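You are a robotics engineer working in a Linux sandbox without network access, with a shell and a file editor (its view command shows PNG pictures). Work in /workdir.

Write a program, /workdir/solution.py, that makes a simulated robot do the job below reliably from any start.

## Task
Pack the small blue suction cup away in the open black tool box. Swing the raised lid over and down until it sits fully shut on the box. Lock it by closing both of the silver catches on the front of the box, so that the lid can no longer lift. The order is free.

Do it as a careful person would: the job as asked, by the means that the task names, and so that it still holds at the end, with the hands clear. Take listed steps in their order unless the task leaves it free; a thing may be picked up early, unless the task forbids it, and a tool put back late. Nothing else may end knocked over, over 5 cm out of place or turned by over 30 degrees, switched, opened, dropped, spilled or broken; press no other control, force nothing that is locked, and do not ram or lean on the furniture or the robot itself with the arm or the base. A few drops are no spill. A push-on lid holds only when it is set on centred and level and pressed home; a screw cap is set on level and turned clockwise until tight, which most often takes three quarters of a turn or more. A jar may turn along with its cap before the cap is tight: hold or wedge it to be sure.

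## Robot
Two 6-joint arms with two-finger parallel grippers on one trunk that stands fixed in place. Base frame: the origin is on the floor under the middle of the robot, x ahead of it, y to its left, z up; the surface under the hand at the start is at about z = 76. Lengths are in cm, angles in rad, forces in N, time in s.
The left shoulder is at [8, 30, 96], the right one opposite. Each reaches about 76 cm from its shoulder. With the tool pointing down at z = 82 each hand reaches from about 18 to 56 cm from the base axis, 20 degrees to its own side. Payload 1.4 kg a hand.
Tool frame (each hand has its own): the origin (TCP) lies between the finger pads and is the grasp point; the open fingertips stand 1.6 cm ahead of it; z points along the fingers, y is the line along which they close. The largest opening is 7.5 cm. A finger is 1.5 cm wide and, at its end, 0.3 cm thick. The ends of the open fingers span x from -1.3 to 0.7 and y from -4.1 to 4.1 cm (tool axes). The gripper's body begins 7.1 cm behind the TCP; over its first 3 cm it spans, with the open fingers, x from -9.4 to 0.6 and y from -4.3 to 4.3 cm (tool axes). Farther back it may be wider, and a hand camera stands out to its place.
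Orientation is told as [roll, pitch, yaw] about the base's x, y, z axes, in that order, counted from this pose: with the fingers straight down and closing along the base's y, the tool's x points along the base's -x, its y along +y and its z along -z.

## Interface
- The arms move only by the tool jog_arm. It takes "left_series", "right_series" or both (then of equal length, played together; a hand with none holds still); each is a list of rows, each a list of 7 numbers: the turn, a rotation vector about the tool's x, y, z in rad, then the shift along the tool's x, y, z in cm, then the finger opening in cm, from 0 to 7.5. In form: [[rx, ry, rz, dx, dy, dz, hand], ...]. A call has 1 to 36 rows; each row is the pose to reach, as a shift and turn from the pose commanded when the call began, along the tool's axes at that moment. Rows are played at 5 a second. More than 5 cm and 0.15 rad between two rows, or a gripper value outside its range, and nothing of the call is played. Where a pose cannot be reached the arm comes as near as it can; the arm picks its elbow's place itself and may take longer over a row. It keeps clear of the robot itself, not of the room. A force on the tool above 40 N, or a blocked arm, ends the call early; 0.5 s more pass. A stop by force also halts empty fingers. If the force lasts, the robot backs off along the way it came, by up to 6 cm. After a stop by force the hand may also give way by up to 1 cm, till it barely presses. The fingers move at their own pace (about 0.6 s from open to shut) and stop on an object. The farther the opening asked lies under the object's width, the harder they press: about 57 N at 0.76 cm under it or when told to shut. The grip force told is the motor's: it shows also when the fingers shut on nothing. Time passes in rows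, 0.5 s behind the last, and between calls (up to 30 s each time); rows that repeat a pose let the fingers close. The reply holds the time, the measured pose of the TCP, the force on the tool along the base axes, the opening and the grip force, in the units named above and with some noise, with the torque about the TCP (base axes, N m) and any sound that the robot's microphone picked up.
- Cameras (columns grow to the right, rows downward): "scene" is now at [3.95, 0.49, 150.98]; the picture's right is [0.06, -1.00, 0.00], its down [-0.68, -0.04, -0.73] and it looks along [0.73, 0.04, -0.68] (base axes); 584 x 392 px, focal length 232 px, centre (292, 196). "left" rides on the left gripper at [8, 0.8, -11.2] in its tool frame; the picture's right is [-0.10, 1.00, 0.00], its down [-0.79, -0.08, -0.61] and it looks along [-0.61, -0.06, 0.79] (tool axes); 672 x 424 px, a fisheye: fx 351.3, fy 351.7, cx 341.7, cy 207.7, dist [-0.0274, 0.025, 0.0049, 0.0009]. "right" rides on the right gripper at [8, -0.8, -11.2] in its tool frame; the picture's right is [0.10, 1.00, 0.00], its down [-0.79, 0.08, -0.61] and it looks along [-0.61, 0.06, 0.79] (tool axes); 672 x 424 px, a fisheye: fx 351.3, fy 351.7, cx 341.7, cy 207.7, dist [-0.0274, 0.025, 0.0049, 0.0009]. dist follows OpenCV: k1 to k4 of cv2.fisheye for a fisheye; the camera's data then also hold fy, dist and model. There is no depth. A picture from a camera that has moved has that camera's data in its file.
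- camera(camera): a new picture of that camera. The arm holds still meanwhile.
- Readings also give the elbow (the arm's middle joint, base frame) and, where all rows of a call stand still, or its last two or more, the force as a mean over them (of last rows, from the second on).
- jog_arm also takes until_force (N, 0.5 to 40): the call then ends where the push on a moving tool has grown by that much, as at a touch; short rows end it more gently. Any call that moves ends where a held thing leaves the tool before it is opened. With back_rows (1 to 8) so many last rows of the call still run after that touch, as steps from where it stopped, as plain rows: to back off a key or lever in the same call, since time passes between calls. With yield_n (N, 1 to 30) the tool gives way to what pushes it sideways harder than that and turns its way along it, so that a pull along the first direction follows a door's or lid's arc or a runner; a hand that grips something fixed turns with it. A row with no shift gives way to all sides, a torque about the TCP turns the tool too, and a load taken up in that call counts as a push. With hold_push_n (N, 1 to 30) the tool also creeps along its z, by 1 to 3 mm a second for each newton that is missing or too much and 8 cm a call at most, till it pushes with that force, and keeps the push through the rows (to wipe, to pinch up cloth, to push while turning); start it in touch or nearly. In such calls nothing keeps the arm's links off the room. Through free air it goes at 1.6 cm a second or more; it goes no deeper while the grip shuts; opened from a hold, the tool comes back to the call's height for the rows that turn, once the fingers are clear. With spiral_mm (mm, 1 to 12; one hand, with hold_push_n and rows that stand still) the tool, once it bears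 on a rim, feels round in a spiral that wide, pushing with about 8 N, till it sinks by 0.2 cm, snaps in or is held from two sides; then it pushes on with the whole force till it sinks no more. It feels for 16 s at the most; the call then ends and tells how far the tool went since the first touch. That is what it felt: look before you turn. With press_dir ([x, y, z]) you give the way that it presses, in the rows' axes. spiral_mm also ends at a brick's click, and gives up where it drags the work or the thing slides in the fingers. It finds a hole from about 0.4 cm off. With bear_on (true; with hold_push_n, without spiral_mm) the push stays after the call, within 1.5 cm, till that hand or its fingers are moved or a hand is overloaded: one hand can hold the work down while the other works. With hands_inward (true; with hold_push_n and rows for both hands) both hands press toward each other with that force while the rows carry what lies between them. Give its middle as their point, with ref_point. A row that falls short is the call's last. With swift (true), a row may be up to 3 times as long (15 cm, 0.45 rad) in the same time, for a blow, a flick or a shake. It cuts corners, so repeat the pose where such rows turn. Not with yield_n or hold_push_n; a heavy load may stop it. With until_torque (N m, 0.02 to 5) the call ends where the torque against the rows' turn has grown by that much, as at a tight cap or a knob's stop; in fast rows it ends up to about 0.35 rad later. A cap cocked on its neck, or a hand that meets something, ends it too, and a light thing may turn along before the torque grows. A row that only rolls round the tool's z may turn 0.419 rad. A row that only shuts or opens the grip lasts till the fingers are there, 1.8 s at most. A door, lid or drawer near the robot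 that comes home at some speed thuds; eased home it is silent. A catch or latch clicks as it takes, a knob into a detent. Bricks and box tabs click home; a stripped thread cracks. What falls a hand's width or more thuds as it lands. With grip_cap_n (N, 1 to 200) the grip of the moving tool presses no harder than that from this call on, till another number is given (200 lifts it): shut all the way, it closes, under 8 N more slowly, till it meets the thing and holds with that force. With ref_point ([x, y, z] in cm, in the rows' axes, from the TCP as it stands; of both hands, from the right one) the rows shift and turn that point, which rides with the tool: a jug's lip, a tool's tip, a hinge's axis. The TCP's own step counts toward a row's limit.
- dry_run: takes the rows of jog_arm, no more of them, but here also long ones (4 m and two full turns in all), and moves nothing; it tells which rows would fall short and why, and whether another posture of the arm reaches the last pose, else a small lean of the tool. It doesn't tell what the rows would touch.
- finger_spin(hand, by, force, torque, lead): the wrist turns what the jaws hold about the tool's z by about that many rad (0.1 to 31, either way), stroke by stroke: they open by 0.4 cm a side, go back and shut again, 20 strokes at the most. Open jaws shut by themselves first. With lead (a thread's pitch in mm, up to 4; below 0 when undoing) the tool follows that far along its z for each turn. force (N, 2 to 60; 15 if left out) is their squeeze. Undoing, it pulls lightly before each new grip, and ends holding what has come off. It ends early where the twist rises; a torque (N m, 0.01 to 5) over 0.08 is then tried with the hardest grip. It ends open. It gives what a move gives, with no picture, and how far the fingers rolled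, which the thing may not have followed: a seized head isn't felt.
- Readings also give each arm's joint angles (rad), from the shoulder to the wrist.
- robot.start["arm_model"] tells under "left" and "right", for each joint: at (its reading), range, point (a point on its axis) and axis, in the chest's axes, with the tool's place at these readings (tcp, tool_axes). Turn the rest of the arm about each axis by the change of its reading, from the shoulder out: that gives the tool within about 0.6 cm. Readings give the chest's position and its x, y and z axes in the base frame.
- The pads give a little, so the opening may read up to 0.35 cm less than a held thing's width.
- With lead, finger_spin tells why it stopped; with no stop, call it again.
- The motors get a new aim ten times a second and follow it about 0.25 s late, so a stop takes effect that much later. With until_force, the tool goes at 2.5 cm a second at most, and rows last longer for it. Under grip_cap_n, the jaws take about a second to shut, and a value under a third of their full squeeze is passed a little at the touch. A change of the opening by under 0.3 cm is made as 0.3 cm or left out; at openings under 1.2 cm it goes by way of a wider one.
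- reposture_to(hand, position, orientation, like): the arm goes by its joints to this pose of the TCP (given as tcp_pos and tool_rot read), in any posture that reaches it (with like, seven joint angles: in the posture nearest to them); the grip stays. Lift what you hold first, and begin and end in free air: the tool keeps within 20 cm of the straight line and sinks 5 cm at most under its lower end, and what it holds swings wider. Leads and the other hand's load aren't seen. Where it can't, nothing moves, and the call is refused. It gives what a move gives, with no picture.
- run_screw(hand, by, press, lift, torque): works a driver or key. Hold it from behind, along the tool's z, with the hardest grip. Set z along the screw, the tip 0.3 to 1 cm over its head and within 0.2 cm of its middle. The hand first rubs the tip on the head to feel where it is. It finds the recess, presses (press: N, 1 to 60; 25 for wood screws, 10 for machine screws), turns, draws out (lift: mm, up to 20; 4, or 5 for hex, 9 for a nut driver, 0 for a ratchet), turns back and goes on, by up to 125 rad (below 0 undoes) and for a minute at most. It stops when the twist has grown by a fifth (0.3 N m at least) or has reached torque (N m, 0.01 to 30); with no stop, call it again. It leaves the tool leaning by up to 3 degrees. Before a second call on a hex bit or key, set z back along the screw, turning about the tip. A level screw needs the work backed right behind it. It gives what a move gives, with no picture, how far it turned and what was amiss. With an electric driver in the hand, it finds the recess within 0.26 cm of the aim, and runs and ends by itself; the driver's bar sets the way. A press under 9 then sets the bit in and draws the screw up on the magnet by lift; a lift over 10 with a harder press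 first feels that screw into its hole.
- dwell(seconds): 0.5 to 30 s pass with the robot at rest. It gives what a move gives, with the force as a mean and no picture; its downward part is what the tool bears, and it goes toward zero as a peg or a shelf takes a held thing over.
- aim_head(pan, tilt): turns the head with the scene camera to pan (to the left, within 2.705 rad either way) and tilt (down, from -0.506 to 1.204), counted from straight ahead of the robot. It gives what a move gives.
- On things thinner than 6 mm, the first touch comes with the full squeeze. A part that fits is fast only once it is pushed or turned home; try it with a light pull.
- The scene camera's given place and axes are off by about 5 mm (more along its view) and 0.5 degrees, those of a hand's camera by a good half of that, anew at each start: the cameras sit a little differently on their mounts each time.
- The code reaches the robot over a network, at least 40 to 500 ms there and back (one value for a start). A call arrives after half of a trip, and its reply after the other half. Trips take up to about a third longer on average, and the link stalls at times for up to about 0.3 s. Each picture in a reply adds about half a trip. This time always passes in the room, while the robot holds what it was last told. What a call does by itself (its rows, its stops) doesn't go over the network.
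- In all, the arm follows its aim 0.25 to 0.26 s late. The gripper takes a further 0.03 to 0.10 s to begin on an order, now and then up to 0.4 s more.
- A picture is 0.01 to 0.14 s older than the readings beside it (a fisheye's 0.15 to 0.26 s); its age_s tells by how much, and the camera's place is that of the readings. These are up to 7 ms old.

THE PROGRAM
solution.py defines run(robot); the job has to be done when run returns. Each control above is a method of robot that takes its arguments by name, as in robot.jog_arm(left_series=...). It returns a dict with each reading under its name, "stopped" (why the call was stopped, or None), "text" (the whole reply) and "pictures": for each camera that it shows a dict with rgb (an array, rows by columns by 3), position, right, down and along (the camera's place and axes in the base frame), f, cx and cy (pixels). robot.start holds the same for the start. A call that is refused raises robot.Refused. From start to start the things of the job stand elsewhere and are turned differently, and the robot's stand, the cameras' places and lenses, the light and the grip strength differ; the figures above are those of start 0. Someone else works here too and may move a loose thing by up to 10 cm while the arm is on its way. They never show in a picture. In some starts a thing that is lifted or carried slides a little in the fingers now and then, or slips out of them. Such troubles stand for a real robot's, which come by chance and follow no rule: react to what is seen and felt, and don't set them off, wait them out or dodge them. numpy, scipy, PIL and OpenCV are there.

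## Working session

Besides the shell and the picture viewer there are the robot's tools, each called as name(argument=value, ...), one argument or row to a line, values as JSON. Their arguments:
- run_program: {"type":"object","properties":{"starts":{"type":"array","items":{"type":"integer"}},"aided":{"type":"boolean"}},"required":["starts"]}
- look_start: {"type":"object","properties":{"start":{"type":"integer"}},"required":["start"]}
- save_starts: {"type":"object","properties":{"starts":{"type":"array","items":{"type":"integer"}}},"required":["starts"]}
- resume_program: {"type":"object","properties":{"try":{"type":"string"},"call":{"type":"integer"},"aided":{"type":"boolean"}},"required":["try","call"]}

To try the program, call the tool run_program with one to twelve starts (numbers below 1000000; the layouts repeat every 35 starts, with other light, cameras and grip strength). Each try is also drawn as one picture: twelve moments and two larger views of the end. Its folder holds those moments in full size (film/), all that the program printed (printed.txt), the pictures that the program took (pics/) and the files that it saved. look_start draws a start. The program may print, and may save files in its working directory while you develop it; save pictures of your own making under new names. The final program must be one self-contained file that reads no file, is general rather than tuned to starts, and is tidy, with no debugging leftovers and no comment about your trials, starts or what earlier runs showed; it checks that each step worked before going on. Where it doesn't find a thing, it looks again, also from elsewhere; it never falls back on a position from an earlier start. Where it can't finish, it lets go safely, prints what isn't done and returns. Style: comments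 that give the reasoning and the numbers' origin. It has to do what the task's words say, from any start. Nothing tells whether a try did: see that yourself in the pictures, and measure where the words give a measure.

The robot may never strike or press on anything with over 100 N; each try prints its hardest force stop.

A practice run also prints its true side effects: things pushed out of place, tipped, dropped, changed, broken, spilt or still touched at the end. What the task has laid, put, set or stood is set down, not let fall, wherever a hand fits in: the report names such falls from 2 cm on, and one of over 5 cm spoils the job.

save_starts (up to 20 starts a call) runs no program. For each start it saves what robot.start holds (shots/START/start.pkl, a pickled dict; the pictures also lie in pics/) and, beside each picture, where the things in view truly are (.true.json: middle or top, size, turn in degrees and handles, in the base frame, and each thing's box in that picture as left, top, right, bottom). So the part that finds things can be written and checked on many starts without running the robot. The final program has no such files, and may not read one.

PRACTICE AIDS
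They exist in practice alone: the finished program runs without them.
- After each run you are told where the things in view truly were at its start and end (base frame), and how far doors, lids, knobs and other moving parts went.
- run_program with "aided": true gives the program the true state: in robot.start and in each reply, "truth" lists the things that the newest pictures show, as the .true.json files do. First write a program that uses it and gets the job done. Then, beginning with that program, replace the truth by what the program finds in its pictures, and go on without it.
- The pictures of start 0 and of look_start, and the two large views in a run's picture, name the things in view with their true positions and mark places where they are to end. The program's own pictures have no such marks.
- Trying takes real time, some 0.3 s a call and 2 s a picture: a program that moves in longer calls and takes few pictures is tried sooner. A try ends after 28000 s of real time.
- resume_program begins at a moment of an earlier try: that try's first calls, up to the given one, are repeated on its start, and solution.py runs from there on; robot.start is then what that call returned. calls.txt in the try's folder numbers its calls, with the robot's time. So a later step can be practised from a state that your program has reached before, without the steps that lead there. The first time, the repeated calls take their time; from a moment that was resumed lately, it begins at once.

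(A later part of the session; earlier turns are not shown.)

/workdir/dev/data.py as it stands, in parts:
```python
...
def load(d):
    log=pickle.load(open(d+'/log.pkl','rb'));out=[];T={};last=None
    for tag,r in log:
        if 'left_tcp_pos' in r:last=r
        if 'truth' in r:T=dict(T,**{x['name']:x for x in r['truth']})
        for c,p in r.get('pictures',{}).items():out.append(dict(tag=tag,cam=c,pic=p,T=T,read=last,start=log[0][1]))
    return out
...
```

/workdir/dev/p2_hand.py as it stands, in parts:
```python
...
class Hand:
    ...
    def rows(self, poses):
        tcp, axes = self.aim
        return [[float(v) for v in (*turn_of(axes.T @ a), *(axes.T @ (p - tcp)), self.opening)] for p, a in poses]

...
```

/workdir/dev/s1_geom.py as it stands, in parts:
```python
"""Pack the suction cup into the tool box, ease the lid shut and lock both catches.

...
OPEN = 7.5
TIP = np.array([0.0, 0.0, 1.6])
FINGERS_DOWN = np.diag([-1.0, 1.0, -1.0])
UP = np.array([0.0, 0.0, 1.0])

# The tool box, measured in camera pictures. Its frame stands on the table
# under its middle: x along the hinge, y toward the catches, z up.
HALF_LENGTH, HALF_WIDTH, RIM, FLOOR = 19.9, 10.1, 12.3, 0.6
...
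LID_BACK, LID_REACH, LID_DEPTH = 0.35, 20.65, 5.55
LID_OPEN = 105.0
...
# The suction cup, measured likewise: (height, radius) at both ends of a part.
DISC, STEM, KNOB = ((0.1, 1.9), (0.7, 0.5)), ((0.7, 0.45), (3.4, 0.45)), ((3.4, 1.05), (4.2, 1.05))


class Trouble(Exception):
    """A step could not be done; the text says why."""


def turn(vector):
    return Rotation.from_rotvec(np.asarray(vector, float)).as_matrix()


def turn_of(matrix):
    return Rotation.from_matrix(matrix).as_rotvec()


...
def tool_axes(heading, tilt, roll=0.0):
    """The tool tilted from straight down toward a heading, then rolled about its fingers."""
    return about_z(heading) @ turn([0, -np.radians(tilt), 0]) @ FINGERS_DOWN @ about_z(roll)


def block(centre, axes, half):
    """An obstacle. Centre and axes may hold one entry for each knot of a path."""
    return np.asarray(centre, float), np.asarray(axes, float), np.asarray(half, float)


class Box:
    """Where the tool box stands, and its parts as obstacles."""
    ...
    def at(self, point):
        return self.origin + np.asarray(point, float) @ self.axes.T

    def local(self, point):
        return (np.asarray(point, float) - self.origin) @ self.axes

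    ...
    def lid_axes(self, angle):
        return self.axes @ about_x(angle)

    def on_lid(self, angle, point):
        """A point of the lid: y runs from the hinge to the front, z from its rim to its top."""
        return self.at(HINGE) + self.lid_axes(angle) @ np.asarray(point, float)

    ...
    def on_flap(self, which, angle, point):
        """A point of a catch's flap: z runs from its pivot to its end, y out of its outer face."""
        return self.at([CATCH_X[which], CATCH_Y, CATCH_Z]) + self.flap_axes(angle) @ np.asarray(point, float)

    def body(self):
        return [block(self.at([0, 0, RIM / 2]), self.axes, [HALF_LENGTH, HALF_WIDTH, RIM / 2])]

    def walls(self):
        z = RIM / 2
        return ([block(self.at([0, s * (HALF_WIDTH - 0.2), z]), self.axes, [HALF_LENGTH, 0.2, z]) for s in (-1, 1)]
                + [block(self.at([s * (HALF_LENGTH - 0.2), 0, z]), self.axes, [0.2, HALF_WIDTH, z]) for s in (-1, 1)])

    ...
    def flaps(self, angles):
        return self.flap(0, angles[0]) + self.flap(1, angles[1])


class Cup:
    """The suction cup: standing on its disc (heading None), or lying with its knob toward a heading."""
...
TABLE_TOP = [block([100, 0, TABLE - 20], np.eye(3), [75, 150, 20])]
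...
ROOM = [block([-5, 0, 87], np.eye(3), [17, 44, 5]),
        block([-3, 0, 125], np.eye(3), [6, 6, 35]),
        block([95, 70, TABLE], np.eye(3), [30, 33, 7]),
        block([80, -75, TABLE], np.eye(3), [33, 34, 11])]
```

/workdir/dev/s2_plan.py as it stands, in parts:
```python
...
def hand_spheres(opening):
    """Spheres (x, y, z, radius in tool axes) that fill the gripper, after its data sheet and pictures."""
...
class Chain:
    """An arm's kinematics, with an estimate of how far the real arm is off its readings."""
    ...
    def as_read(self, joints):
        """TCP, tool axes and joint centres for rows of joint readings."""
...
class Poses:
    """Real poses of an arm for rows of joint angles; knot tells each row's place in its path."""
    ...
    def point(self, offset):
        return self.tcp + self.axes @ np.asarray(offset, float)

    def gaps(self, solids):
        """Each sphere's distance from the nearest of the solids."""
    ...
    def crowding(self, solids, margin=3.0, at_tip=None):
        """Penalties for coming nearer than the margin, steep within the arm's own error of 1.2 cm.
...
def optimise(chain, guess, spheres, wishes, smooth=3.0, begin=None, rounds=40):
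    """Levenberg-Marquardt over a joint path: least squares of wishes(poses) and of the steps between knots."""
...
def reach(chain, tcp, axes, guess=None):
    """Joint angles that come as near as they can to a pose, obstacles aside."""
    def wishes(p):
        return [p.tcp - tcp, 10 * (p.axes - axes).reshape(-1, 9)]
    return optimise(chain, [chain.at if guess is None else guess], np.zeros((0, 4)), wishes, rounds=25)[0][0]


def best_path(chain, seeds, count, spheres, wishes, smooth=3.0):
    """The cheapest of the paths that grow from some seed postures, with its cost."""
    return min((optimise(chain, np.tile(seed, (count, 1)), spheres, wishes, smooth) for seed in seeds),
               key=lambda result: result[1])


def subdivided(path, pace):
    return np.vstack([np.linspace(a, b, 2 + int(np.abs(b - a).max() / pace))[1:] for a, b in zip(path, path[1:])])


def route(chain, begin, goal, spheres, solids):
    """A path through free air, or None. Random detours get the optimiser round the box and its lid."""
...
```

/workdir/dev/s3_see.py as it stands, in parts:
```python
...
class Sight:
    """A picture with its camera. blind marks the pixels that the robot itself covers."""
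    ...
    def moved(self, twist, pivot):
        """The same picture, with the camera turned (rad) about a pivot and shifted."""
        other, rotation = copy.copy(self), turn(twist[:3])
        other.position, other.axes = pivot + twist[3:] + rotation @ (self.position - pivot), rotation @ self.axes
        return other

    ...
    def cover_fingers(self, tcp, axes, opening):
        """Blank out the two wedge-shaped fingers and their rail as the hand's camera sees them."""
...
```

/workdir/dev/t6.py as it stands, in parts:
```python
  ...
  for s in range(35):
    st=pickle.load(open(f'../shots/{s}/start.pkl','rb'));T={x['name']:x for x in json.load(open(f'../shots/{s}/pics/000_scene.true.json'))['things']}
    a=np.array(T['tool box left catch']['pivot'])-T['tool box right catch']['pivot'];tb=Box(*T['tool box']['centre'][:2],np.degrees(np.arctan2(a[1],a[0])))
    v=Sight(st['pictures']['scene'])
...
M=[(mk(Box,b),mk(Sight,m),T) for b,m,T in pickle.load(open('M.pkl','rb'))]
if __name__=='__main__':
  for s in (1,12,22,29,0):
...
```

```bash
cd /workdir/runs; cut -c1-260 007_start8/printed.txt | tail -32; echo; cut -c1-260 008_start0/printed.txt | tail -16; python - <<'EOF'
import pickle
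st=pickle.load(open('/workdir/shots/0/start.pkl','rb'));print(st['arm_model']['left']);print(st.keys())
EOF
```

```text
[ 0.78012825 -0.52355709  1.80727589 -0.18925168  1.17293697  0.19719723] 0.0004826588360553099
show left t 8.0 aim [ 24.   2. 138.] err [ 0.41 -0.01 -0.17] [0.4 0.3 0.6] F [1.1, 0.1, 2.0] w 0.0 stop None [] []
[ 1.0540585  -0.57520425  1.99391575 -0.28978308  1.41884491 -1.49940344] 0.0004101854102588277
show left t 12.5 aim [ 24.   2. 138.] err [-0.25 -0.14  0.04] [-0.1 -0.  -0.8] F [1.4, 0.0, 1.7] w 0.0 stop None [] []
[ 0.78012825 -0.52355709  1.80727589 -0.18925168  1.17293697  0.19719723] 0.0004826588360553099
show left t 16.9 aim [ 24.   2. 138.] err [-0.11  0.1  -0.04] [-0.2 -0.6  0.3] F [-2.1, 0.2, -2.9] w 7.48 stop None [] []

28 catch0 51.1 l1 [46.4, 9.37, 88.88] F[-1.2, 3.4, -1.4] w0.0 [58.4, -2.4, 82.2] [56.0, 18.9, 78.1] -0.0 -0.0 100.0  
29 catch0 51.9 l1 [46.38, 8.93, 88.89] F[-4.0, 5.4, 0.5] w0.0 [58.4, -2.6, 82.2] [56.0, 18.9, 78.1] -0.0 -0.0 100.0  
30 catch0 53.0 l2 [46.31, 13.11, 88.96] F[1.8, -0.2, -1.8] w0.0 [58.4, -2.6, 82.2] [56.0, 18.9, 78.1] -0.0 0.0 100.0  
catch cost 7.0 z [[0.48, -0.88, -0.03], [0.42, -0.9, 0.07]] x [[-0.88, -0.47, -0.09], [-0.89, -0.43, -0.14]] gaps [0.9 2.  2.7 3.4 4.1 4.9 5.7 6.4 7.  6.7 5.8]
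32 catch1 59.6 l28 [68.53, 14.51, 82.11] F[-13.4, 2.1, 4.9] w0.0 [58.4, -2.6, 82.2] [56.0, 18.8, 78.2] -0.0 0.0 100.0  
[3.9 4.6 4.7 4.6 4.5 4.4 4.3 4.2 4.1 3.7 2.9 2.  1.9 1.2]
34 catch1 61.2 l4 [68.3, 12.81, 83.1] F[-5.7, -0.4, 1.4] w0.0 [58.4, -2.6, 82.2] [56.0, 17.5, 78.8] -0.0 0.0 99.2  
35 catch1 62.4 l3 [68.22, 13.04, 85.34] F[2.8, -0.3, -2.6] w0.0 [58.4, -2.6, 82.2] [56.0, 18.9, 78.1] -0.0 0.0 81.8  
36 catch1 63.5 l2 [68.31, 12.74, 86.05] F[14.0, 1.6, -9.7] w0.0 [58.4, -2.7, 82.2] [56.0, 18.9, 78.1] -0.0 0.0 71.4  
37 catch1 64.4 l1 [68.31, 12.63, 86.01] F[-5.7, 1.9, -2.5] w0.0 [58.4, -2.7, 82.2] [56.0, 18.9, 78.1] -0.0 0.0 71.3  
38 catch1 65.2 l1 [68.7, 11.9, 85.93] F[0.0, 2.3, -2.1] w0.0 [58.6, -2.9, 82.2] [56.0, 18.9, 78.1] -0.0 0.0 71.2  
39 catch1 66.0 l1 [68.79, 11.71, 85.97] F[-3.7, 3.8, -2.4] w0.0 [58.6, -3.0, 82.2] [56.0, 18.9, 78.1] -0.0 0.0 71.2  
40 catch1 66.8 l1 [68.91, 11.41, 85.97] F[-1.5, 2.9, -4.1] w0.0 [58.7, -3.2, 82.2] [56.0, 18.9, 78.1] -0.0 0.0 71.2  
41 catch1 67.6 l1 [68.94, 11.1, 85.95] F[-8.8, 2.6, -1.9] w0.0 [58.7, -3.3, 82.2] [56.0, 18.9, 78.1] -0.0 0.0 71.2  
42 catch1 68.5 l1 [69.12, 10.66, 86.0] F[1.9, 3.3, -5.5] w0.0 [58.7, -3.6, 82.2] [56.0, 18.9, 78.1] -0.0 0.0 71.2  
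43 catch1 69.5 l2 [68.21, 13.37, 87.37] F[9.3, -0.5, -5.3] w0.0 [58.7, -3.5, 82.2] [56.0, 18.9, 78.1] -0.0 0.0 53.2  
{'at': [-0.00384, 0.46461, 0.0, 1.62351, 1.05243, 1.57708, -0.00471], 'range': [[-2.58309, 3.01942], [-1.53589, 2.05949], [0.0, 0.0], [0.03491, 3.05433], [-1.53589, 1.53589], [0.03491, 3.10669], [-2.05949, 2.05949]], 'point': [[6.0, 30.0, -4.09], [8.0, 30.01, 0.0], [8.0, 30.01, 0.0], [19.83, 30.05, 23.6], [44.09, 30.15, 16.7], [48.05, 30.17, 9.3], [44.1, 30.17, 5.77]], 'axis': [[0.0, 0.0, -1.0], [-0.0039, 1.0, 0.0], [0.0, 0.0, 0.0], [-0.0039, 1.0, 0.0], [-0.0039, 1.0, 0.0], [1.0, 0.0039, 0.0011], [-0.001, -0.0063, 1.0]], 'slides': [False, False, False, False, False, False, False], 'tcp': [39.72, 30.26, -7.33], 'tool_axes': [[-1.0, 0.0008, -0.001], [0.0008, 1.0, 0.0063], [0.001, 0.0063, -1.0]]}
dict_keys(['stopped', 'text', 'clock', 'left_tcp_pos', 'left_tool_rot', 'left_contact_force', 'left_moment', 'left_width', 'left_grip_force', 'left_joint angles', 'left_elbow', 'right_tcp_pos', 'right_tool_rot', 'right_contact_force', 'right_moment', 'right_width', 'right_grip_force', 'right_joint angles', 'right_elbow', 'chest position', 'chest axes', 'head pan, tilt', 'pictures', 'arm_model'])
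```

```bash
cd /workdir/dev; cat > s4_hand.py <<'EOF'
# ---------------------------------------------------------------------------
# One arm
# ---------------------------------------------------------------------------

class Hand:
    """An arm's readings and moves. load holds the spheres of a carried thing, in tool axes."""

    def __init__(self, robot, side):
        self.robot, self.side, self.chain = robot, side, Chain(robot.start, side)
        self.read(robot.start)
        self.opening, self.load = min(OPEN, self.width), NO_SPHERES

    def read(self, reply):
        self.joints = np.array(reply[self.side + "_joint angles"])[self.chain.used]
        self.width = reply[self.side + "_width"]

    def spheres(self):
        return np.vstack([hand_spheres(self.width if len(self.load) else self.opening), self.load])

    def poses(self):
        return Poses(self.chain, self.joints, self.spheres())

    def solids(self):
        """This arm as an obstacle for the other: gripper, camera and forearm."""
        p = self.poses()
        return ([block(p.point([-4.0, 0, -7.0])[0], p.axes[0], [5.0, 3 + self.opening / 2, 8.5]),
                 block(p.point([5.0, 0, -11.8])[0], p.axes[0], [5.5, 2.0, 2.0])]
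                + [block(centre, np.eye(3), [3.3] * 3) for centre in p.centres[0, -7:]])

    def jog(self, rows, **options):
        series = np.c_[rows, [self.opening] * len(rows)].tolist()
        reply = self.robot.jog_arm(**{self.side + "_series": series}, **options)
        self.read(reply)
        return reply

    def grip(self, opening, **options):
        """Move the fingers only. Under a force cap they need a second, which is five rows."""
        self.opening = opening
        return self.jog(np.zeros((5, 6)), **options)

    def follow(self, path, step=3.0):
        """Play a joint path at step cm a row, and return the last reply.

        The robot adds the rows to its last command, while they are counted
        here from the readings. So each move also makes up for the soft arm's
        lag and sag in the move before.
        """
        fine = np.vstack([self.joints, subdivided(np.vstack([self.joints, path]), 0.02)])
        tcp, axes, _ = self.chain.as_read(fine)
        swings = np.linalg.norm(turn_of(axes[1:] @ axes[:-1].transpose(0, 2, 1)), axis=1)
        rows_needed = np.maximum(np.linalg.norm(np.diff(tcp, axis=0), axis=1) / step, swings / 0.12)
        progress = np.r_[0, np.cumsum(rows_needed + 1e-6)]
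        marks = np.linspace(0, progress[-1], 2 + int(progress[-1]))
        tcp, axes, _ = self.chain.as_read(np.column_stack([np.interp(marks, progress, q) for q in fine.T]))
        # 25 rows of 0.12 rad keep a call's rotation vectors under half a turn.
        for k in range(0, len(marks) - 1, 25):
            part = slice(k + 1, k + 26)
            reply = self.jog(np.c_[turn_of(axes[k].T @ axes[part]), (tcp[part] - tcp[k]) @ axes[k]])
            if reply["stopped"] or "out of reach" in reply["text"]:
                break
        return reply

    def miss(self, goal):
        return np.linalg.norm(np.diff(self.chain.as_read(np.array([self.joints, goal]))[0], axis=0))

    def settle(self, goal, within):
        """Nudge the arm through its joints' friction. A miss of 2.5 cm is no lag: something is in the way."""
        for _ in range(3):
            if within < self.miss(goal) < 2.5:
                self.follow([goal], 1.0)

    def lost_load(self):
        # The thinnest part of the cup, its stem, is 0.9 cm thick; the pads give 0.35.
        return len(self.load) > 0 and self.width < 0.4

    def travel(self, goal, solids):
        """Go through free air to a posture. It ends early if the load is lost."""
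        for _ in range(3):
            path = route(self.chain, self.joints, goal, self.spheres(), solids)
            if path is None:
                raise Trouble(f"the {self.side} arm finds no free way")
            self.follow(path)
            if self.lost_load() or self.miss(goal) < 2.5:
                return
        raise Trouble(f"the {self.side} arm is held up on its way")

    def corrected(self, sight):
        """A picture of this hand's camera, taken from where the arm is believed to be."""
        (tcp,), (axes,), _ = self.chain.as_read(self.joints[None])
        real = self.poses()
        return sight.moved(np.r_[turn_of(real.axes[0] @ axes.T), real.tcp[0] - tcp], tcp)

    def take_picture(self):
        # The picture is a quarter second older than its readings, so the arm must have come to rest.
        self.read(self.robot.dwell(seconds=0.5))
        sight = Sight(self.robot.camera(camera=self.side)["pictures"][self.side])
        (tcp,), (axes,), _ = self.chain.as_read(self.joints[None])
        sight.cover_fingers(tcp, axes, self.width)
        return sight


# ---------------------------------------------------------------------------
# Plans: each gives a joint path for one skill, and its cost
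# ---------------------------------------------------------------------------

def heading_of(target):
    """The heading in which the left arm reaches for a point."""
    return np.degrees(np.arctan2(target[1] - 30, target[0] - 6))


def plan_view(hand, target, axes, in_hand, solids):
    """A posture that has the target at a given place in front of the fingers."""
    def wishes(p):
        return [p.point(in_hand) - target, 5 * (p.axes - axes).reshape(-1, 9), p.crowding(solids, 4.0)]
    return best_path(hand.chain, [reach(hand.chain, target - axes @ in_hand, axes)], 1, hand.spheres(), wishes)


def up_in_tool(tilt):
    return np.array([-np.sin(np.radians(tilt)), 0.0, -np.cos(np.radians(tilt))])


def plan_grasp(hand, cup, tilt, solids, guess=None):
    """Come at the knob along the fingers, from 10 cm away, with the jaws closing level and across its axis."""
    # The middle of the pads is 3 mm off the TCP. A lying knob is taken with the very tips, to clear the table.
    ahead = np.array([10.0, 6.5, 3.5, 0.0]) + (0.0 if cup.heading is None else 0.8)
    firm = np.array([[0.3, 2, 1], [0.5, 3, 1], [2, 4, 3], [6, 6, 6]])

    def wishes(p):
        knob = np.einsum("ni,nij->nj", cup.knob - p.tcp, p.axes)
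        return [firm[p.knot] * (knob - [-0.3, 0, 0] - ahead[p.knot, None] * UP),
                10 * (p.axes[:, 2] - up_in_tool(tilt)), 10 * p.y @ cup.axis,
                p.crowding(solids, 2.5, 1.0), p.crowding(TABLE_TOP, 2.0, -0.3)]

    spheres = hand_spheres(GRASP_OPENING)
    if guess is not None:
        return optimise(hand.chain, guess, spheres, wishes)
    headings = heading_of(cup.knob) + np.array([-50, 0, 50])
    if cup.heading is not None:
        headings = (cup.heading + np.array([0, 180]) + 180) % 360 - 180
    seeds = [reach(hand.chain, cup.knob + 3 * UP, tool_axes(heading, tilt)) for heading in headings]
    return best_path(hand.chain, seeds, len(ahead), spheres, wishes)


def load_of(cup, tcp, axes):
    spheres = cup.spheres()
    return np.c_[(spheres[:, :3] - tcp) @ axes, spheres[:, 3]]


def plan_place(hand, box, cup, grasp, solids):
    """Lower the cup from above the rim onto the middle part of the box's floor, just as it was on the table."""
    held = Poses(hand.chain, grasp, NO_SPHERES)
    knob, up = (cup.knob - held.tcp[0]) @ held.axes[0], held.axes[0, 2]
    heights = np.array([13.5, 9.0, 5.0, 2.0, 0.0]) + FLOOR + cup.knob_height
    upright = np.array([3, 4, 6, 10, 15])

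    def wishes(p):
        place = box.local(p.point(knob))
        beyond = place[:, :2] - np.clip(place[:, :2], [-12, -4], [12, 4])
        return [4 * (place[:, 2] - heights[p.knot]), 2 * beyond, 0.1 * place[:, :2],
                upright[p.knot, None] * (p.axes[:, 2] - up), p.crowding(solids, 3.0)]

    spheres = np.vstack([hand_spheres(GRASP_OPENING), load_of(cup, held.tcp[0], held.axes[0])])
    tilt = np.degrees(np.arctan2(-up[0], -up[2]))
    seeds = [reach(hand.chain, box.at([-4, 0, 12]), tool_axes(box.yaw + heading, tilt)) for heading in (0, -40)]
    return best_path(hand.chain, seeds, len(heights), spheres, wishes, 8.0)


def plan_push(hand, box, angles, solids):
    """The right fingertips follow a point on the lid's top, near its free edge and beside its handle."""
    targets = np.array([box.on_lid(angle, [-14, 17, LID_DEPTH]) for angle in angles])
    lid, normals = box.lid(np.minimum(angles, LID_OPEN)), box.lid_axes(np.minimum(angles, 95))[:, :, 2]

    def wishes(p):
        return [3 * (p.point(TIP) - targets[p.knot]), 1.5 * (p.z + normals[p.knot]),
                p.crowding(lid, 3.0, -1.0), p.crowding(solids)]

    seeds = [reach(hand.chain, targets[1], tool_axes(box.yaw + 40, 70))]
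    return best_path(hand.chain, seeds, len(angles), hand_spheres(0), wishes)


def plan_support(hand, box, angles, depths, solids):
    """The shut left fingers lie flat under the middle of the lid's front rim, reaching in by the given depths."""
    rims, lid = np.array([box.on_lid(angle, [0, LID_REACH, 0]) for angle in angles]), box.lid(angles)
    # They slope down while the lid is high, as the wrist needs, and end level to slide out from under it.
    slopes = -np.sin(np.radians(np.minimum(25, angles / 2)))

    def wishes(p):
        way = p.z @ box.axes
        along = depths[p.knot] / np.maximum(0.3, np.hypot(way[:, 1], way[:, 2]))
        off = (p.point(TIP) - along[:, None] * p.z - rims[p.knot]) @ box.axes
        return [4 * off[:, 1:], off[:, 0] - np.clip(off[:, 0], -5, 4), 8 * (way[:, 2] - slopes[p.knot]),
                4 * np.maximum(0, way[:, 1] + 0.85), 8 * p.x[:, 2],
                p.crowding(box.body() + lid, 2.5, -2.5), p.crowding(solids, 2.5)]

    seeds = [reach(hand.chain, rims[0], tool_axes(box.yaw - 60, 75, -90))]
    return best_path(hand.chain, seeds, len(angles), hand_spheres(0), wishes)


def plan_catch(hand, box, which, angle, solids):
    """The shut left fingertips go under a flap, swing it up about its pivot, press it and draw back."""
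    # 3.8 cm from the pivot gives good leverage and leaves 1.3 cm to the flap's end.
    # At 0.9 cm from the flap's middle plane the fingertips touch it.
    steps = ([(angle + 15, 1.5, 8.0), (angle + 15, 1.5, 5.0), (angle + 15, 1.2, 3.8)]
             + [(a, 0.9, 3.8) for a in np.linspace(angle, 0, 9)[1:]] + [(0, 0.2, 3.8), (0, 8.0, 3.0)])
    targets = np.array([box.on_flap(which, a, [0, out, radius]) for a, out, radius in steps])
    flap = box.flap(which, np.minimum([a for a, _, _ in steps], angle))

    def wishes(p):
        return [4 * (p.point([0, 0, 1.1]) - targets[p.knot]), 3 * (p.z @ box.axes[:, 1] + 1),
                p.crowding(box.body() + box.lid(0.0) + flap, 2.5, -0.8), p.crowding(solids, 2.5)]

    seeds = [reach(hand.chain, targets[0], tool_axes(box.yaw - 45, 65, roll)) for roll in (-60, 0, 60)]
    return best_path(hand.chain, seeds, len(steps), hand_spheres(0), wishes, 8.0)


def plan_clearing(hand, solids):
    """The nearest posture that keeps 8 cm from everything."""
    return optimise(hand.chain, [hand.joints], hand.spheres(), lambda p: [p.crowding(solids, 8.0)], 6.0, hand.joints)


EOF
python - <<'EOF'
s=open('s1_geom.py').read()
s=s.replace('''UP = np.array([0.0, 0.0, 1.0])
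''','''UP = np.array([0.0, 0.0, 1.0])
NO_SPHERES = np.zeros((0, 4))
''')
s=s.replace('''

class Trouble''','''# This leaves 2 cm on either side of the knob, several times the error of a near look.
GRASP_OPENING = 6.0


class Trouble''',1).replace("(4.2, 1.05))# This","(4.2, 1.05))\n# This")
open('s1_geom.py','w').write(s)
s=open('s2_plan.py').read()
s=s.replace("np.zeros((0, 4))","NO_SPHERES")
open('s2_plan.py','w').write(s)
EOF
sed -n 40,48p s1_geom.py
cat > t8.py <<'EOF'
for f in('s1_geom','s2_plan','s3_see','s4_hand'):exec(open(f+'.py').read())
import json,pickle,time,sys,types
np.set_printoptions(suppress=True,linewidth=200,precision=1)
def setup(s):
    st=pickle.load(open(f'../shots/{s}/start.pkl','rb'));T={x['name']:x for x in json.load(open(f'../shots/{s}/pics/000_scene.true.json'))['things']}
    a=np.array(T['tool box left catch']['pivot'])-T['tool box right catch']['pivot'];box=Box(*T['tool box']['centre'][:2],np.degrees(np.arctan2(a[1],a[0])))
    rb=types.SimpleNamespace(start=st);return Hand(rb,'left'),Hand(rb,'right'),box,Cup(np.array(T['suction cup']['centre'])+[0,0,1.7])
def rg(h,a,b,S):
    p=route(h.chain,a,b,h.spheres(),S)
    return None if p is None else round(Poses(h.chain,subdivided(np.vstack([a,p]),.03),h.spheres()).gaps(S).min(),1)
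if __name__=='__main__':
  for s in map(int,sys.argv[1:]):
    L,R,box,cup=setup(s);t=time.time()
    B=box.walls()+box.lid(105.)+box.flaps((100,100))+ROOM
    QR,cr=plan_push(R,box,np.array([128,115,105,95,85,78,71,64,57.]),box.body()+ROOM+TABLE_TOP)
    g0=R.poses().gaps(B).min();gr=rg(R,R.joints,QR[0],B+TABLE_TOP+cup.solids()+L.solids());R.joints=QR[0];R.opening=0;B+=R.solids()
    V,cv=plan_view(L,box.at([-2,12,10]),tool_axes(-45,40),np.array([-4,0,17.]),B+TABLE_TOP);gv=rg(L,L.joints,V[0],B+TABLE_TOP+cup.solids())
    res=[]
    for tilt in (0,15,30,45,60):
        G,cg=plan_grasp(L,cup,tilt,B);P,cp=plan_place(L,box,cup,G[-1],B);res.append((cg+cp,cg,cp,tilt,G,P))
    _,cg,cp,tilt,G,P=min(res,key=lambda r:r[0]);L.opening=6;gg=rg(L,V[0],G[0],B+TABLE_TOP+cup.solids())
    pg=Poses(L.chain,G,hand_spheres(6));pp=Poses(L.chain,P,hand_spheres(6));L.load=load_of(cup,pg.tcp[-1],pg.axes[-1]);L.width=2.;gc=rg(L,G[0],P[0],B+TABLE_TOP)
    print(s,f'R {cr:.0f} {g0:.1f}',gr,f'V {cv:.0f}',gv,[f'{r[1]:.0f}+{r[2]:.0f}' for r in res],tilt,'gaps',gg,round(pg.gaps(B).min(),1),gc,round(pp.gaps(B).min(),1),'at',box.local(pp.tcp[-1]),'lean',round(np.degrees(np.arccos(pp.axes[-1,2]@pg.axes[-1,2]))),f'{time.time()-t:.0f}s',flush=True)
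EOF
export OMP_NUM_THREADS=1; (python t8.py $(seq 0 17) > a.txt 2>&1 & python t8.py $(seq 18 34) > b.txt 2>&1; wait); cat a.txt b.txt
```

```text
DISC, STEM, KNOB = ((0.1, 1.9), (0.7, 0.5)), ((0.7, 0.45), (3.4, 0.45)), ((3.4, 1.05), (4.2, 1.05))
# This leaves 2 cm on either side of the knob, several times the error of a near look.
GRASP_OPENING = 6.0


class Trouble(Exception):
    """A step could not be done; the text says why."""


0 R 3 1.7 2.3 V 0 9.1 ['0+11', '0+6', '0+2', '0+245', '2+1'] 30 gaps 7.1 5.1 3.4 2.6 at [-1.9  0.7  4.3] lean 0 2s
1 R 4 6.5 3.4 V 0 9.6 ['102+19', '31+19', '2+16', '1+147', '2+1'] 60 gaps 4.9 5.6 3.3 2.9 at [-0.1  0.3  4.2] lean 1 2s
2 R 6 2.5 1.9 V 0 10.0 ['8+225', '2+23', '0+18', '0+204', '1+1'] 60 gaps 4.8 7.2 3.1 2.2 at [-1.4  0.2  4.2] lean 0 2s
3 R 3 0.2 1.2 V 0 9.3 ['2+21', '4+12', '1+19', '1+193', '2+1'] 60 gaps 4.6 2.0 3.3 2.9 at [0.1 0.4 4.2] lean 1 2s
4 R 3 7.8 4.1 V 0 6.5 ['1+2', '0+2', '0+1', '0+216', '1+1'] 30 gaps 6.6 3.6 3.4 2.9 at [-0.1 -0.2  4.3] lean 1 2s
5 R 3 -0.5 0.2 V 0 7.2 ['0+5', '0+6', '0+2', '0+245', '1+1'] 30 gaps 7.2 9.1 3.3 2.7 at [-1.8  0.6  4.3] lean 0 2s
6 R 7 3.2 2.7 V 0 9.9 ['0+106', '0+196', '0+18', '0+13', '1+2'] 60 gaps 4.8 5.3 3.0 1.7 at [-2.1  0.   4.2] lean 0 2s
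7 R 3 0.1 1.1 V 0 9.2 ['1+18', '4+9', '1+22', '0+193', '1+1'] 60 gaps 4.8 3.0 3.3 2.9 at [0.1 0.4 4.2] lean 1 2s
8 R 3 6.6 4.4 V 0 8.6 ['1+19', '1+9', '0+5', '0+138', '1+1'] 60 gaps 4.8 4.7 3.3 3.0 at [-0.3  0.2  4.2] lean 1 2s
9 R 4 -0.2 0.6 V 0 9.1 ['8+2', '26+4', '10+1', '3+232', '3+1'] 60 gaps 4.9 0.8 3.2 2.9 at [-0.2  0.6  4.2] lean 1 2s
10 R 6 1.4 1.9 V 0 9.4 ['0+10', '0+5', '0+2', '0+116', '1+1'] 30 gaps 7.1 3.6 3.3 2.7 at [-1.7  0.6  4.3] lean 0 2s
11 R 3 7.2 3.6 V 0 7.8 ['0+3', '0+4', '0+1', '0+250', '1+1'] 30 gaps 7.1 11.8 3.3 3.6 at [-0.3  0.   4.3] lean 1 2s
12 R 4 0.5 1.3 V 0 9.3 ['45+3', '25+2', '10+2', '3+231', '2+2'] 60 gaps 4.9 1.1 3.3 2.9 at [-0.2  0.4  4.2] lean 1 2s
13 R 4 -0.2 0.6 V 0 7.3 ['0+2', '0+2', '0+1', '0+250', '2+1'] 30 gaps 7.2 7.8 3.3 3.6 at [-0.1 -0.2  4.3] lean 1 2s
14 R 4 -0.1 0.7 V 0 9.2 ['0+2', '0+2', '0+1', '0+250', '1+1'] 30 gaps 7.2 8.0 3.4 3.6 at [-0.1 -0.2  4.3] lean 1 2s
15 R 5 0.3 1.1 V 0 9.4 ['0+206', '0+19', '0+30', '0+194', '1+1'] 60 gaps 4.8 8.3 3.3 2.9 at [0.2 0.4 4.2] lean 1 2s
16 R 5 1.5 2.0 V 0 7.0 ['0+26', '1+13', '0+14', '0+239', '1+1'] 60 gaps 4.8 7.1 2.8 2.9 at [0.3 0.4 4.2] lean 1 2s
17 R 4 7.0 3.4 V 0 9.3 ['1+9', '1+5', '0+1', '0+246', '2+1'] 30 gaps 7.1 4.9 3.3 2.9 at [-1.   0.5  4.3] lean 1 2s
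18 R 4 5.1 3.4 V 0 9.5 ['1+19', '1+9', '0+13', '0+314', '1+1'] 60 gaps 4.8 4.3 3.2 2.9 at [0.2 0.4 4.2] lean 1 2s
19 R 7 0.2 1.2 V 0 8.0 ['0+25', '0+12', '0+15', '0+192', '1+1'] 60 gaps 4.8 9.5 3.1 2.9 at [0.2 0.5 4.2] lean 1 2s
20 R 4 6.4 3.5 V 0 9.6 ['0+54', '0+25', '0+148', '0+242', '1+1'] 60 gaps 3.4 3.4 3.0 2.9 at [-0.1  0.2  4.2] lean 1 2s
21 R 4 -0.1 0.7 V 0 9.2 ['11+3', '2+2', '1+1', '1+246', '2+1'] 30 gaps 7.1 2.0 3.4 3.7 at [-0.1 -0.1  4.3] lean 1 2s
22 R 3 5.1 4.0 V 0 8.5 ['53+5', '7+5', '0+2', '0+193', '1+1'] 30 gaps 6.6 2.1 3.2 2.0 at [-3.1 -0.6  4.2] lean 0 2s
23 R 3 -0.5 0.5 V 0 9.1 ['0+5', '2+6', '0+2', '0+245', '1+1'] 30 gaps 7.1 2.4 3.4 2.7 at [-1.8  0.6  4.3] lean 0 2s
24 R 6 4.1 3.1 V 0 10.2 ['1+23', '5+18', '1+11', '0+249', '1+1'] 60 gaps 4.8 3.5 3.2 2.9 at [0.3 0.4 4.2] lean 1 2s
25 R 4 5.0 3.4 V 0 9.6 ['0+19', '0+9', '0+19', '0+326', '1+1'] 60 gaps 4.8 9.9 3.2 2.9 at [0.2 0.4 4.2] lean 1 2s
26 R 4 7.0 3.5 V 0 8.7 ['0+13', '0+7', '0+2', '0+246', '1+1'] 60 gaps 4.8 11.0 3.1 3.0 at [-0.2  0.2  4.2] lean 1 2s
27 R 3 -0.6 0.3 V 0 8.6 ['0+4', '0+5', '0+1', '0+246', '1+1'] 30 gaps 5.2 2.4 3.4 2.9 at [-0.9  0.4  4.3] lean 1 2s
28 R 7 1.0 1.6 V 0 10.0 ['0+328', '0+18', '0+15', '0+107', '1+1'] 60 gaps 4.8 8.2 3.3 2.9 at [-0.2  0.2  4.2] lean 1 2s
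29 R 3 0.2 1.2 V 0 9.2 ['21+11', '20+20', '3+4', '0+196', '1+1'] 60 gaps 4.8 2.5 3.3 2.9 at [0.1 0.5 4.2] lean 1 2s
30 R 3 0.2 1.1 V 0 8.7 ['0+23', '0+11', '0+26', '0+193', '1+1'] 60 gaps 4.8 10.7 3.1 2.9 at [0.1 0.4 4.2] lean 1 2s
31 R 3 7.0 4.4 V 0 7.3 ['0+21', '1+10', '0+18', '0+197', '1+1'] 60 gaps 4.8 11.0 3.1 2.9 at [0.1 0.4 4.2] lean 1 2s
32 R 6 4.0 3.1 V 0 9.9 ['0+13', '0+6', '0+3', '0+24', '1+1'] 60 gaps 4.8 10.4 3.2 3.0 at [0.  0.3 4.2] lean 1 2s
33 R 5 -0.8 0.0 V 0 8.6 ['0+11', '0+7', '0+2', '0+191', '1+1'] 60 gaps 4.8 10.9 3.1 3.0 at [-0.3  0.3  4.2] lean 1 2s
34 R 4 -0.2 0.7 V 0 9.2 ['1+2', '1+2', '1+1', '0+250', '1+1'] 30 gaps 7.1 2.0 3.4 3.6 at [-0.1 -0.2  4.3] lean 1 2s
```

```bash
cd /workdir/dev; python - <<'EOF'
s=open('s4_hand.py').read()
s=s.replace('''        return [4 * (place[:, 2] - heights[p.knot]), 2 * beyond, 0.1 * place[:, :2],
                upright[p.knot, None] * (p.axes[:, 2] - up), p.crowding(solids, 3.0)]
''','''        over_floor = p.gaps(TABLE_TOP)[:, p.behind > 7] - FLOOR
        return [4 * (place[:, 2] - heights[p.knot]), 2 * beyond, 0.1 * place[:, :2],
                upright[p.knot, None] * (p.axes[:, 2] - up), p.crowding(solids, 3.0), np.maximum(0, 2.5 - over_floor)]
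''')
s=s.replace('''    seeds = [reach(hand.chain, box.at([-4, 0, 12]), tool_axes(box.yaw + heading, tilt)) for heading in (0, -40)]
''','''    seeds = [reach(hand.chain, box.at([x, 0, 6]), tool_axes(box.yaw - 10, tilt)) for x in (-8, 2)]
''')
open('s4_hand.py','w').write(s)
s=open('t8.py').read()
s=s.replace("(0,15,30,45,60)","(0,15,30,40,50)").replace("print(s,f'R {cr:.0f} {g0:.1f}',gr,f'V {cv:.0f}',gv,","print(s,")
open('t8.py','w').write(s)
EOF
export OMP_NUM_THREADS=1; (python t8.py $(seq 0 17) > a.txt 2>&1 & python t8.py $(seq 18 34) > b.txt 2>&1; wait); cat a.txt b.txt
```

```text
0 ['0+11', '0+8', '0+2', '0+1', '0+1'] 40 gaps 6.8 6.3 3.3 3.0 at [-0.1  0.   4.2] lean 1 2s
1 ['102+14', '31+16', '2+16', '1+7', '1+1'] 50 gaps 6.5 5.9 3.3 2.3 at [-1.1  0.5  4.2] lean 1 2s
2 ['8+130', '2+30', '0+18', '0+27', '0+3'] 50 gaps 6.5 6.8 3.2 1.1 at [-2.9  0.2  4.2] lean 0 2s
3 ['2+21', '4+12', '1+7', '1+2', '1+1'] 50 gaps 6.4 1.9 3.3 2.9 at [0.2 0.3 4.2] lean 1 2s
4 ['1+5', '0+2', '0+2', '0+2', '0+1'] 50 gaps 6.5 5.9 3.3 3.0 at [-0.3  0.1  4.2] lean 1 2s
5 ['0+11', '0+8', '0+2', '1+1', '0+1'] 50 gaps 6.1 12.8 3.1 3.0 at [-0.4  0.1  4.2] lean 1 2s
6 ['0+106', '0+52', '0+18', '0+27', '0+6'] 50 gaps 5.7 8.2 2.7 0.6 at [-3.5  0.   4.2] lean 1 2s
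7 ['1+24', '4+9', '1+9', '0+2', '0+1'] 50 gaps 6.5 2.7 3.3 2.9 at [0.2 0.3 4.2] lean 1 2s
8 ['1+19', '1+9', '0+4', '0+1', '0+1'] 50 gaps 6.5 4.8 3.3 2.9 at [0.1 0.3 4.2] lean 1 2s
9 ['8+5', '26+4', '10+1', '5+1', '2+2'] 50 gaps 5.3 0.7 3.3 2.9 at [0.2 0.5 4.2] lean 2 2s
10 ['0+10', '0+8', '0+1', '0+1', '0+1'] 40 gaps 6.8 4.7 3.3 3.0 at [-0.1  0.   4.2] lean 1 2s
11 ['0+7', '0+4', '0+1', '0+1', '0+1'] 40 gaps 6.8 13.4 3.1 3.0 at [-0.2 -0.1  4.2] lean 1 2s
12 ['45+3', '25+2', '10+2', '5+2', '2+2'] 50 gaps 5.7 0.9 3.4 2.9 at [0.2 0.5 4.2] lean 2 2s
13 ['0+6', '0+2', '0+1', '0+1', '0+1'] 50 gaps 6.5 11.3 3.1 3.0 at [-0.3  0.2  4.2] lean 1 2s
14 ['0+6', '0+2', '0+1', '0+1', '0+1'] 40 gaps 6.8 8.8 3.3 2.9 at [-0.3  0.   4.2] lean 1 1s
15 ['0+42', '0+19', '0+14', '0+4', '0+1'] 50 gaps 6.4 8.4 3.3 2.9 at [-0.4  0.2  4.2] lean 1 2s
16 ['0+26', '1+13', '0+8', '0+2', '0+1'] 50 gaps 5.3 18.3 3.0 2.9 at [0.1 0.3 4.2] lean 1 2s
17 ['1+9', '1+6', '0+1', '0+1', '0+1'] 40 gaps 6.8 5.9 3.2 3.0 at [-0.2  0.   4.2] lean 1 2s
18 ['1+21', '1+11', '0+6', '0+1', '0+1'] 50 gaps 6.5 4.1 3.3 2.9 at [0.2 0.3 4.2] lean 1 2s
19 ['0+25', '0+12', '0+9', '1+2', '0+1'] 50 gaps 6.6 8.6 3.2 2.9 at [0.2 0.3 4.2] lean 1 2s
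20 ['0+46', '0+25', '0+14', '0+7', '0+1'] 50 gaps 4.8 4.3 3.1 2.3 at [-1.2  0.5  4.2] lean 0 2s
21 ['11+3', '2+2', '1+1', '1+1', '1+1'] 50 gaps 6.6 2.2 3.2 2.9 at [-0.4  0.1  4.2] lean 1 2s
22 ['53+5', '7+5', '0+2', '0+1', '0+1'] 50 gaps 6.5 5.3 3.4 3.0 at [-0.3  0.2  4.2] lean 1 2s
23 ['0+11', '2+6', '0+2', '0+1', '1+1'] 40 gaps 6.8 3.1 3.3 3.0 at [-0.2  0.   4.2] lean 1 2s
24 ['1+23', '5+18', '1+5', '0+1', '0+1'] 50 gaps 6.4 3.2 3.3 2.9 at [0.2 0.3 4.2] lean 1 2s
25 ['0+21', '0+11', '0+6', '0+1', '0+1'] 50 gaps 6.4 9.3 3.3 2.9 at [0.2 0.4 4.2] lean 1 1s
26 ['0+13', '0+8', '0+2', '0+1', '0+1'] 40 gaps 6.8 8.7 3.2 3.1 at [-0.2  0.   4.2] lean 1 2s
27 ['0+9', '0+6', '0+1', '0+1', '0+1'] 40 gaps 6.9 9.6 3.2 3.0 at [-0.3 -0.   4.2] lean 1 2s
28 ['0+56', '0+27', '0+15', '0+6', '0+1'] 50 gaps 6.5 7.5 3.3 2.4 at [-1.1  0.2  4.2] lean 0 2s
29 ['21+11', '20+6', '3+3', '1+1', '0+1'] 50 gaps 4.9 2.5 3.4 2.9 at [0.2 0.3 4.2] lean 1 2s
30 ['0+23', '0+11', '0+8', '0+2', '1+1'] 50 gaps 6.3 10.3 3.3 2.9 at [0.2 0.3 4.2] lean 1 2s
31 ['0+21', '1+10', '0+6', '0+1', '0+1'] 50 gaps 6.4 10.1 3.1 2.9 at [0.2 0.3 4.2] lean 1 2s
32 ['0+13', '0+8', '0+2', '0+1', '0+1'] 40 gaps 6.8 9.1 3.3 3.1 at [-0.2 -0.   4.2] lean 1 1s
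33 ['0+14', '0+8', '0+2', '0+1', '0+1'] 50 gaps 6.1 10.9 3.1 2.9 at [0.1 0.5 4.2] lean 1 2s
34 ['1+6', '1+2', '1+1', '0+1', '0+1'] 50 gaps 6.5 3.6 2.9 2.9 at [-0.4  0.1  4.2] lean 1 2s
```

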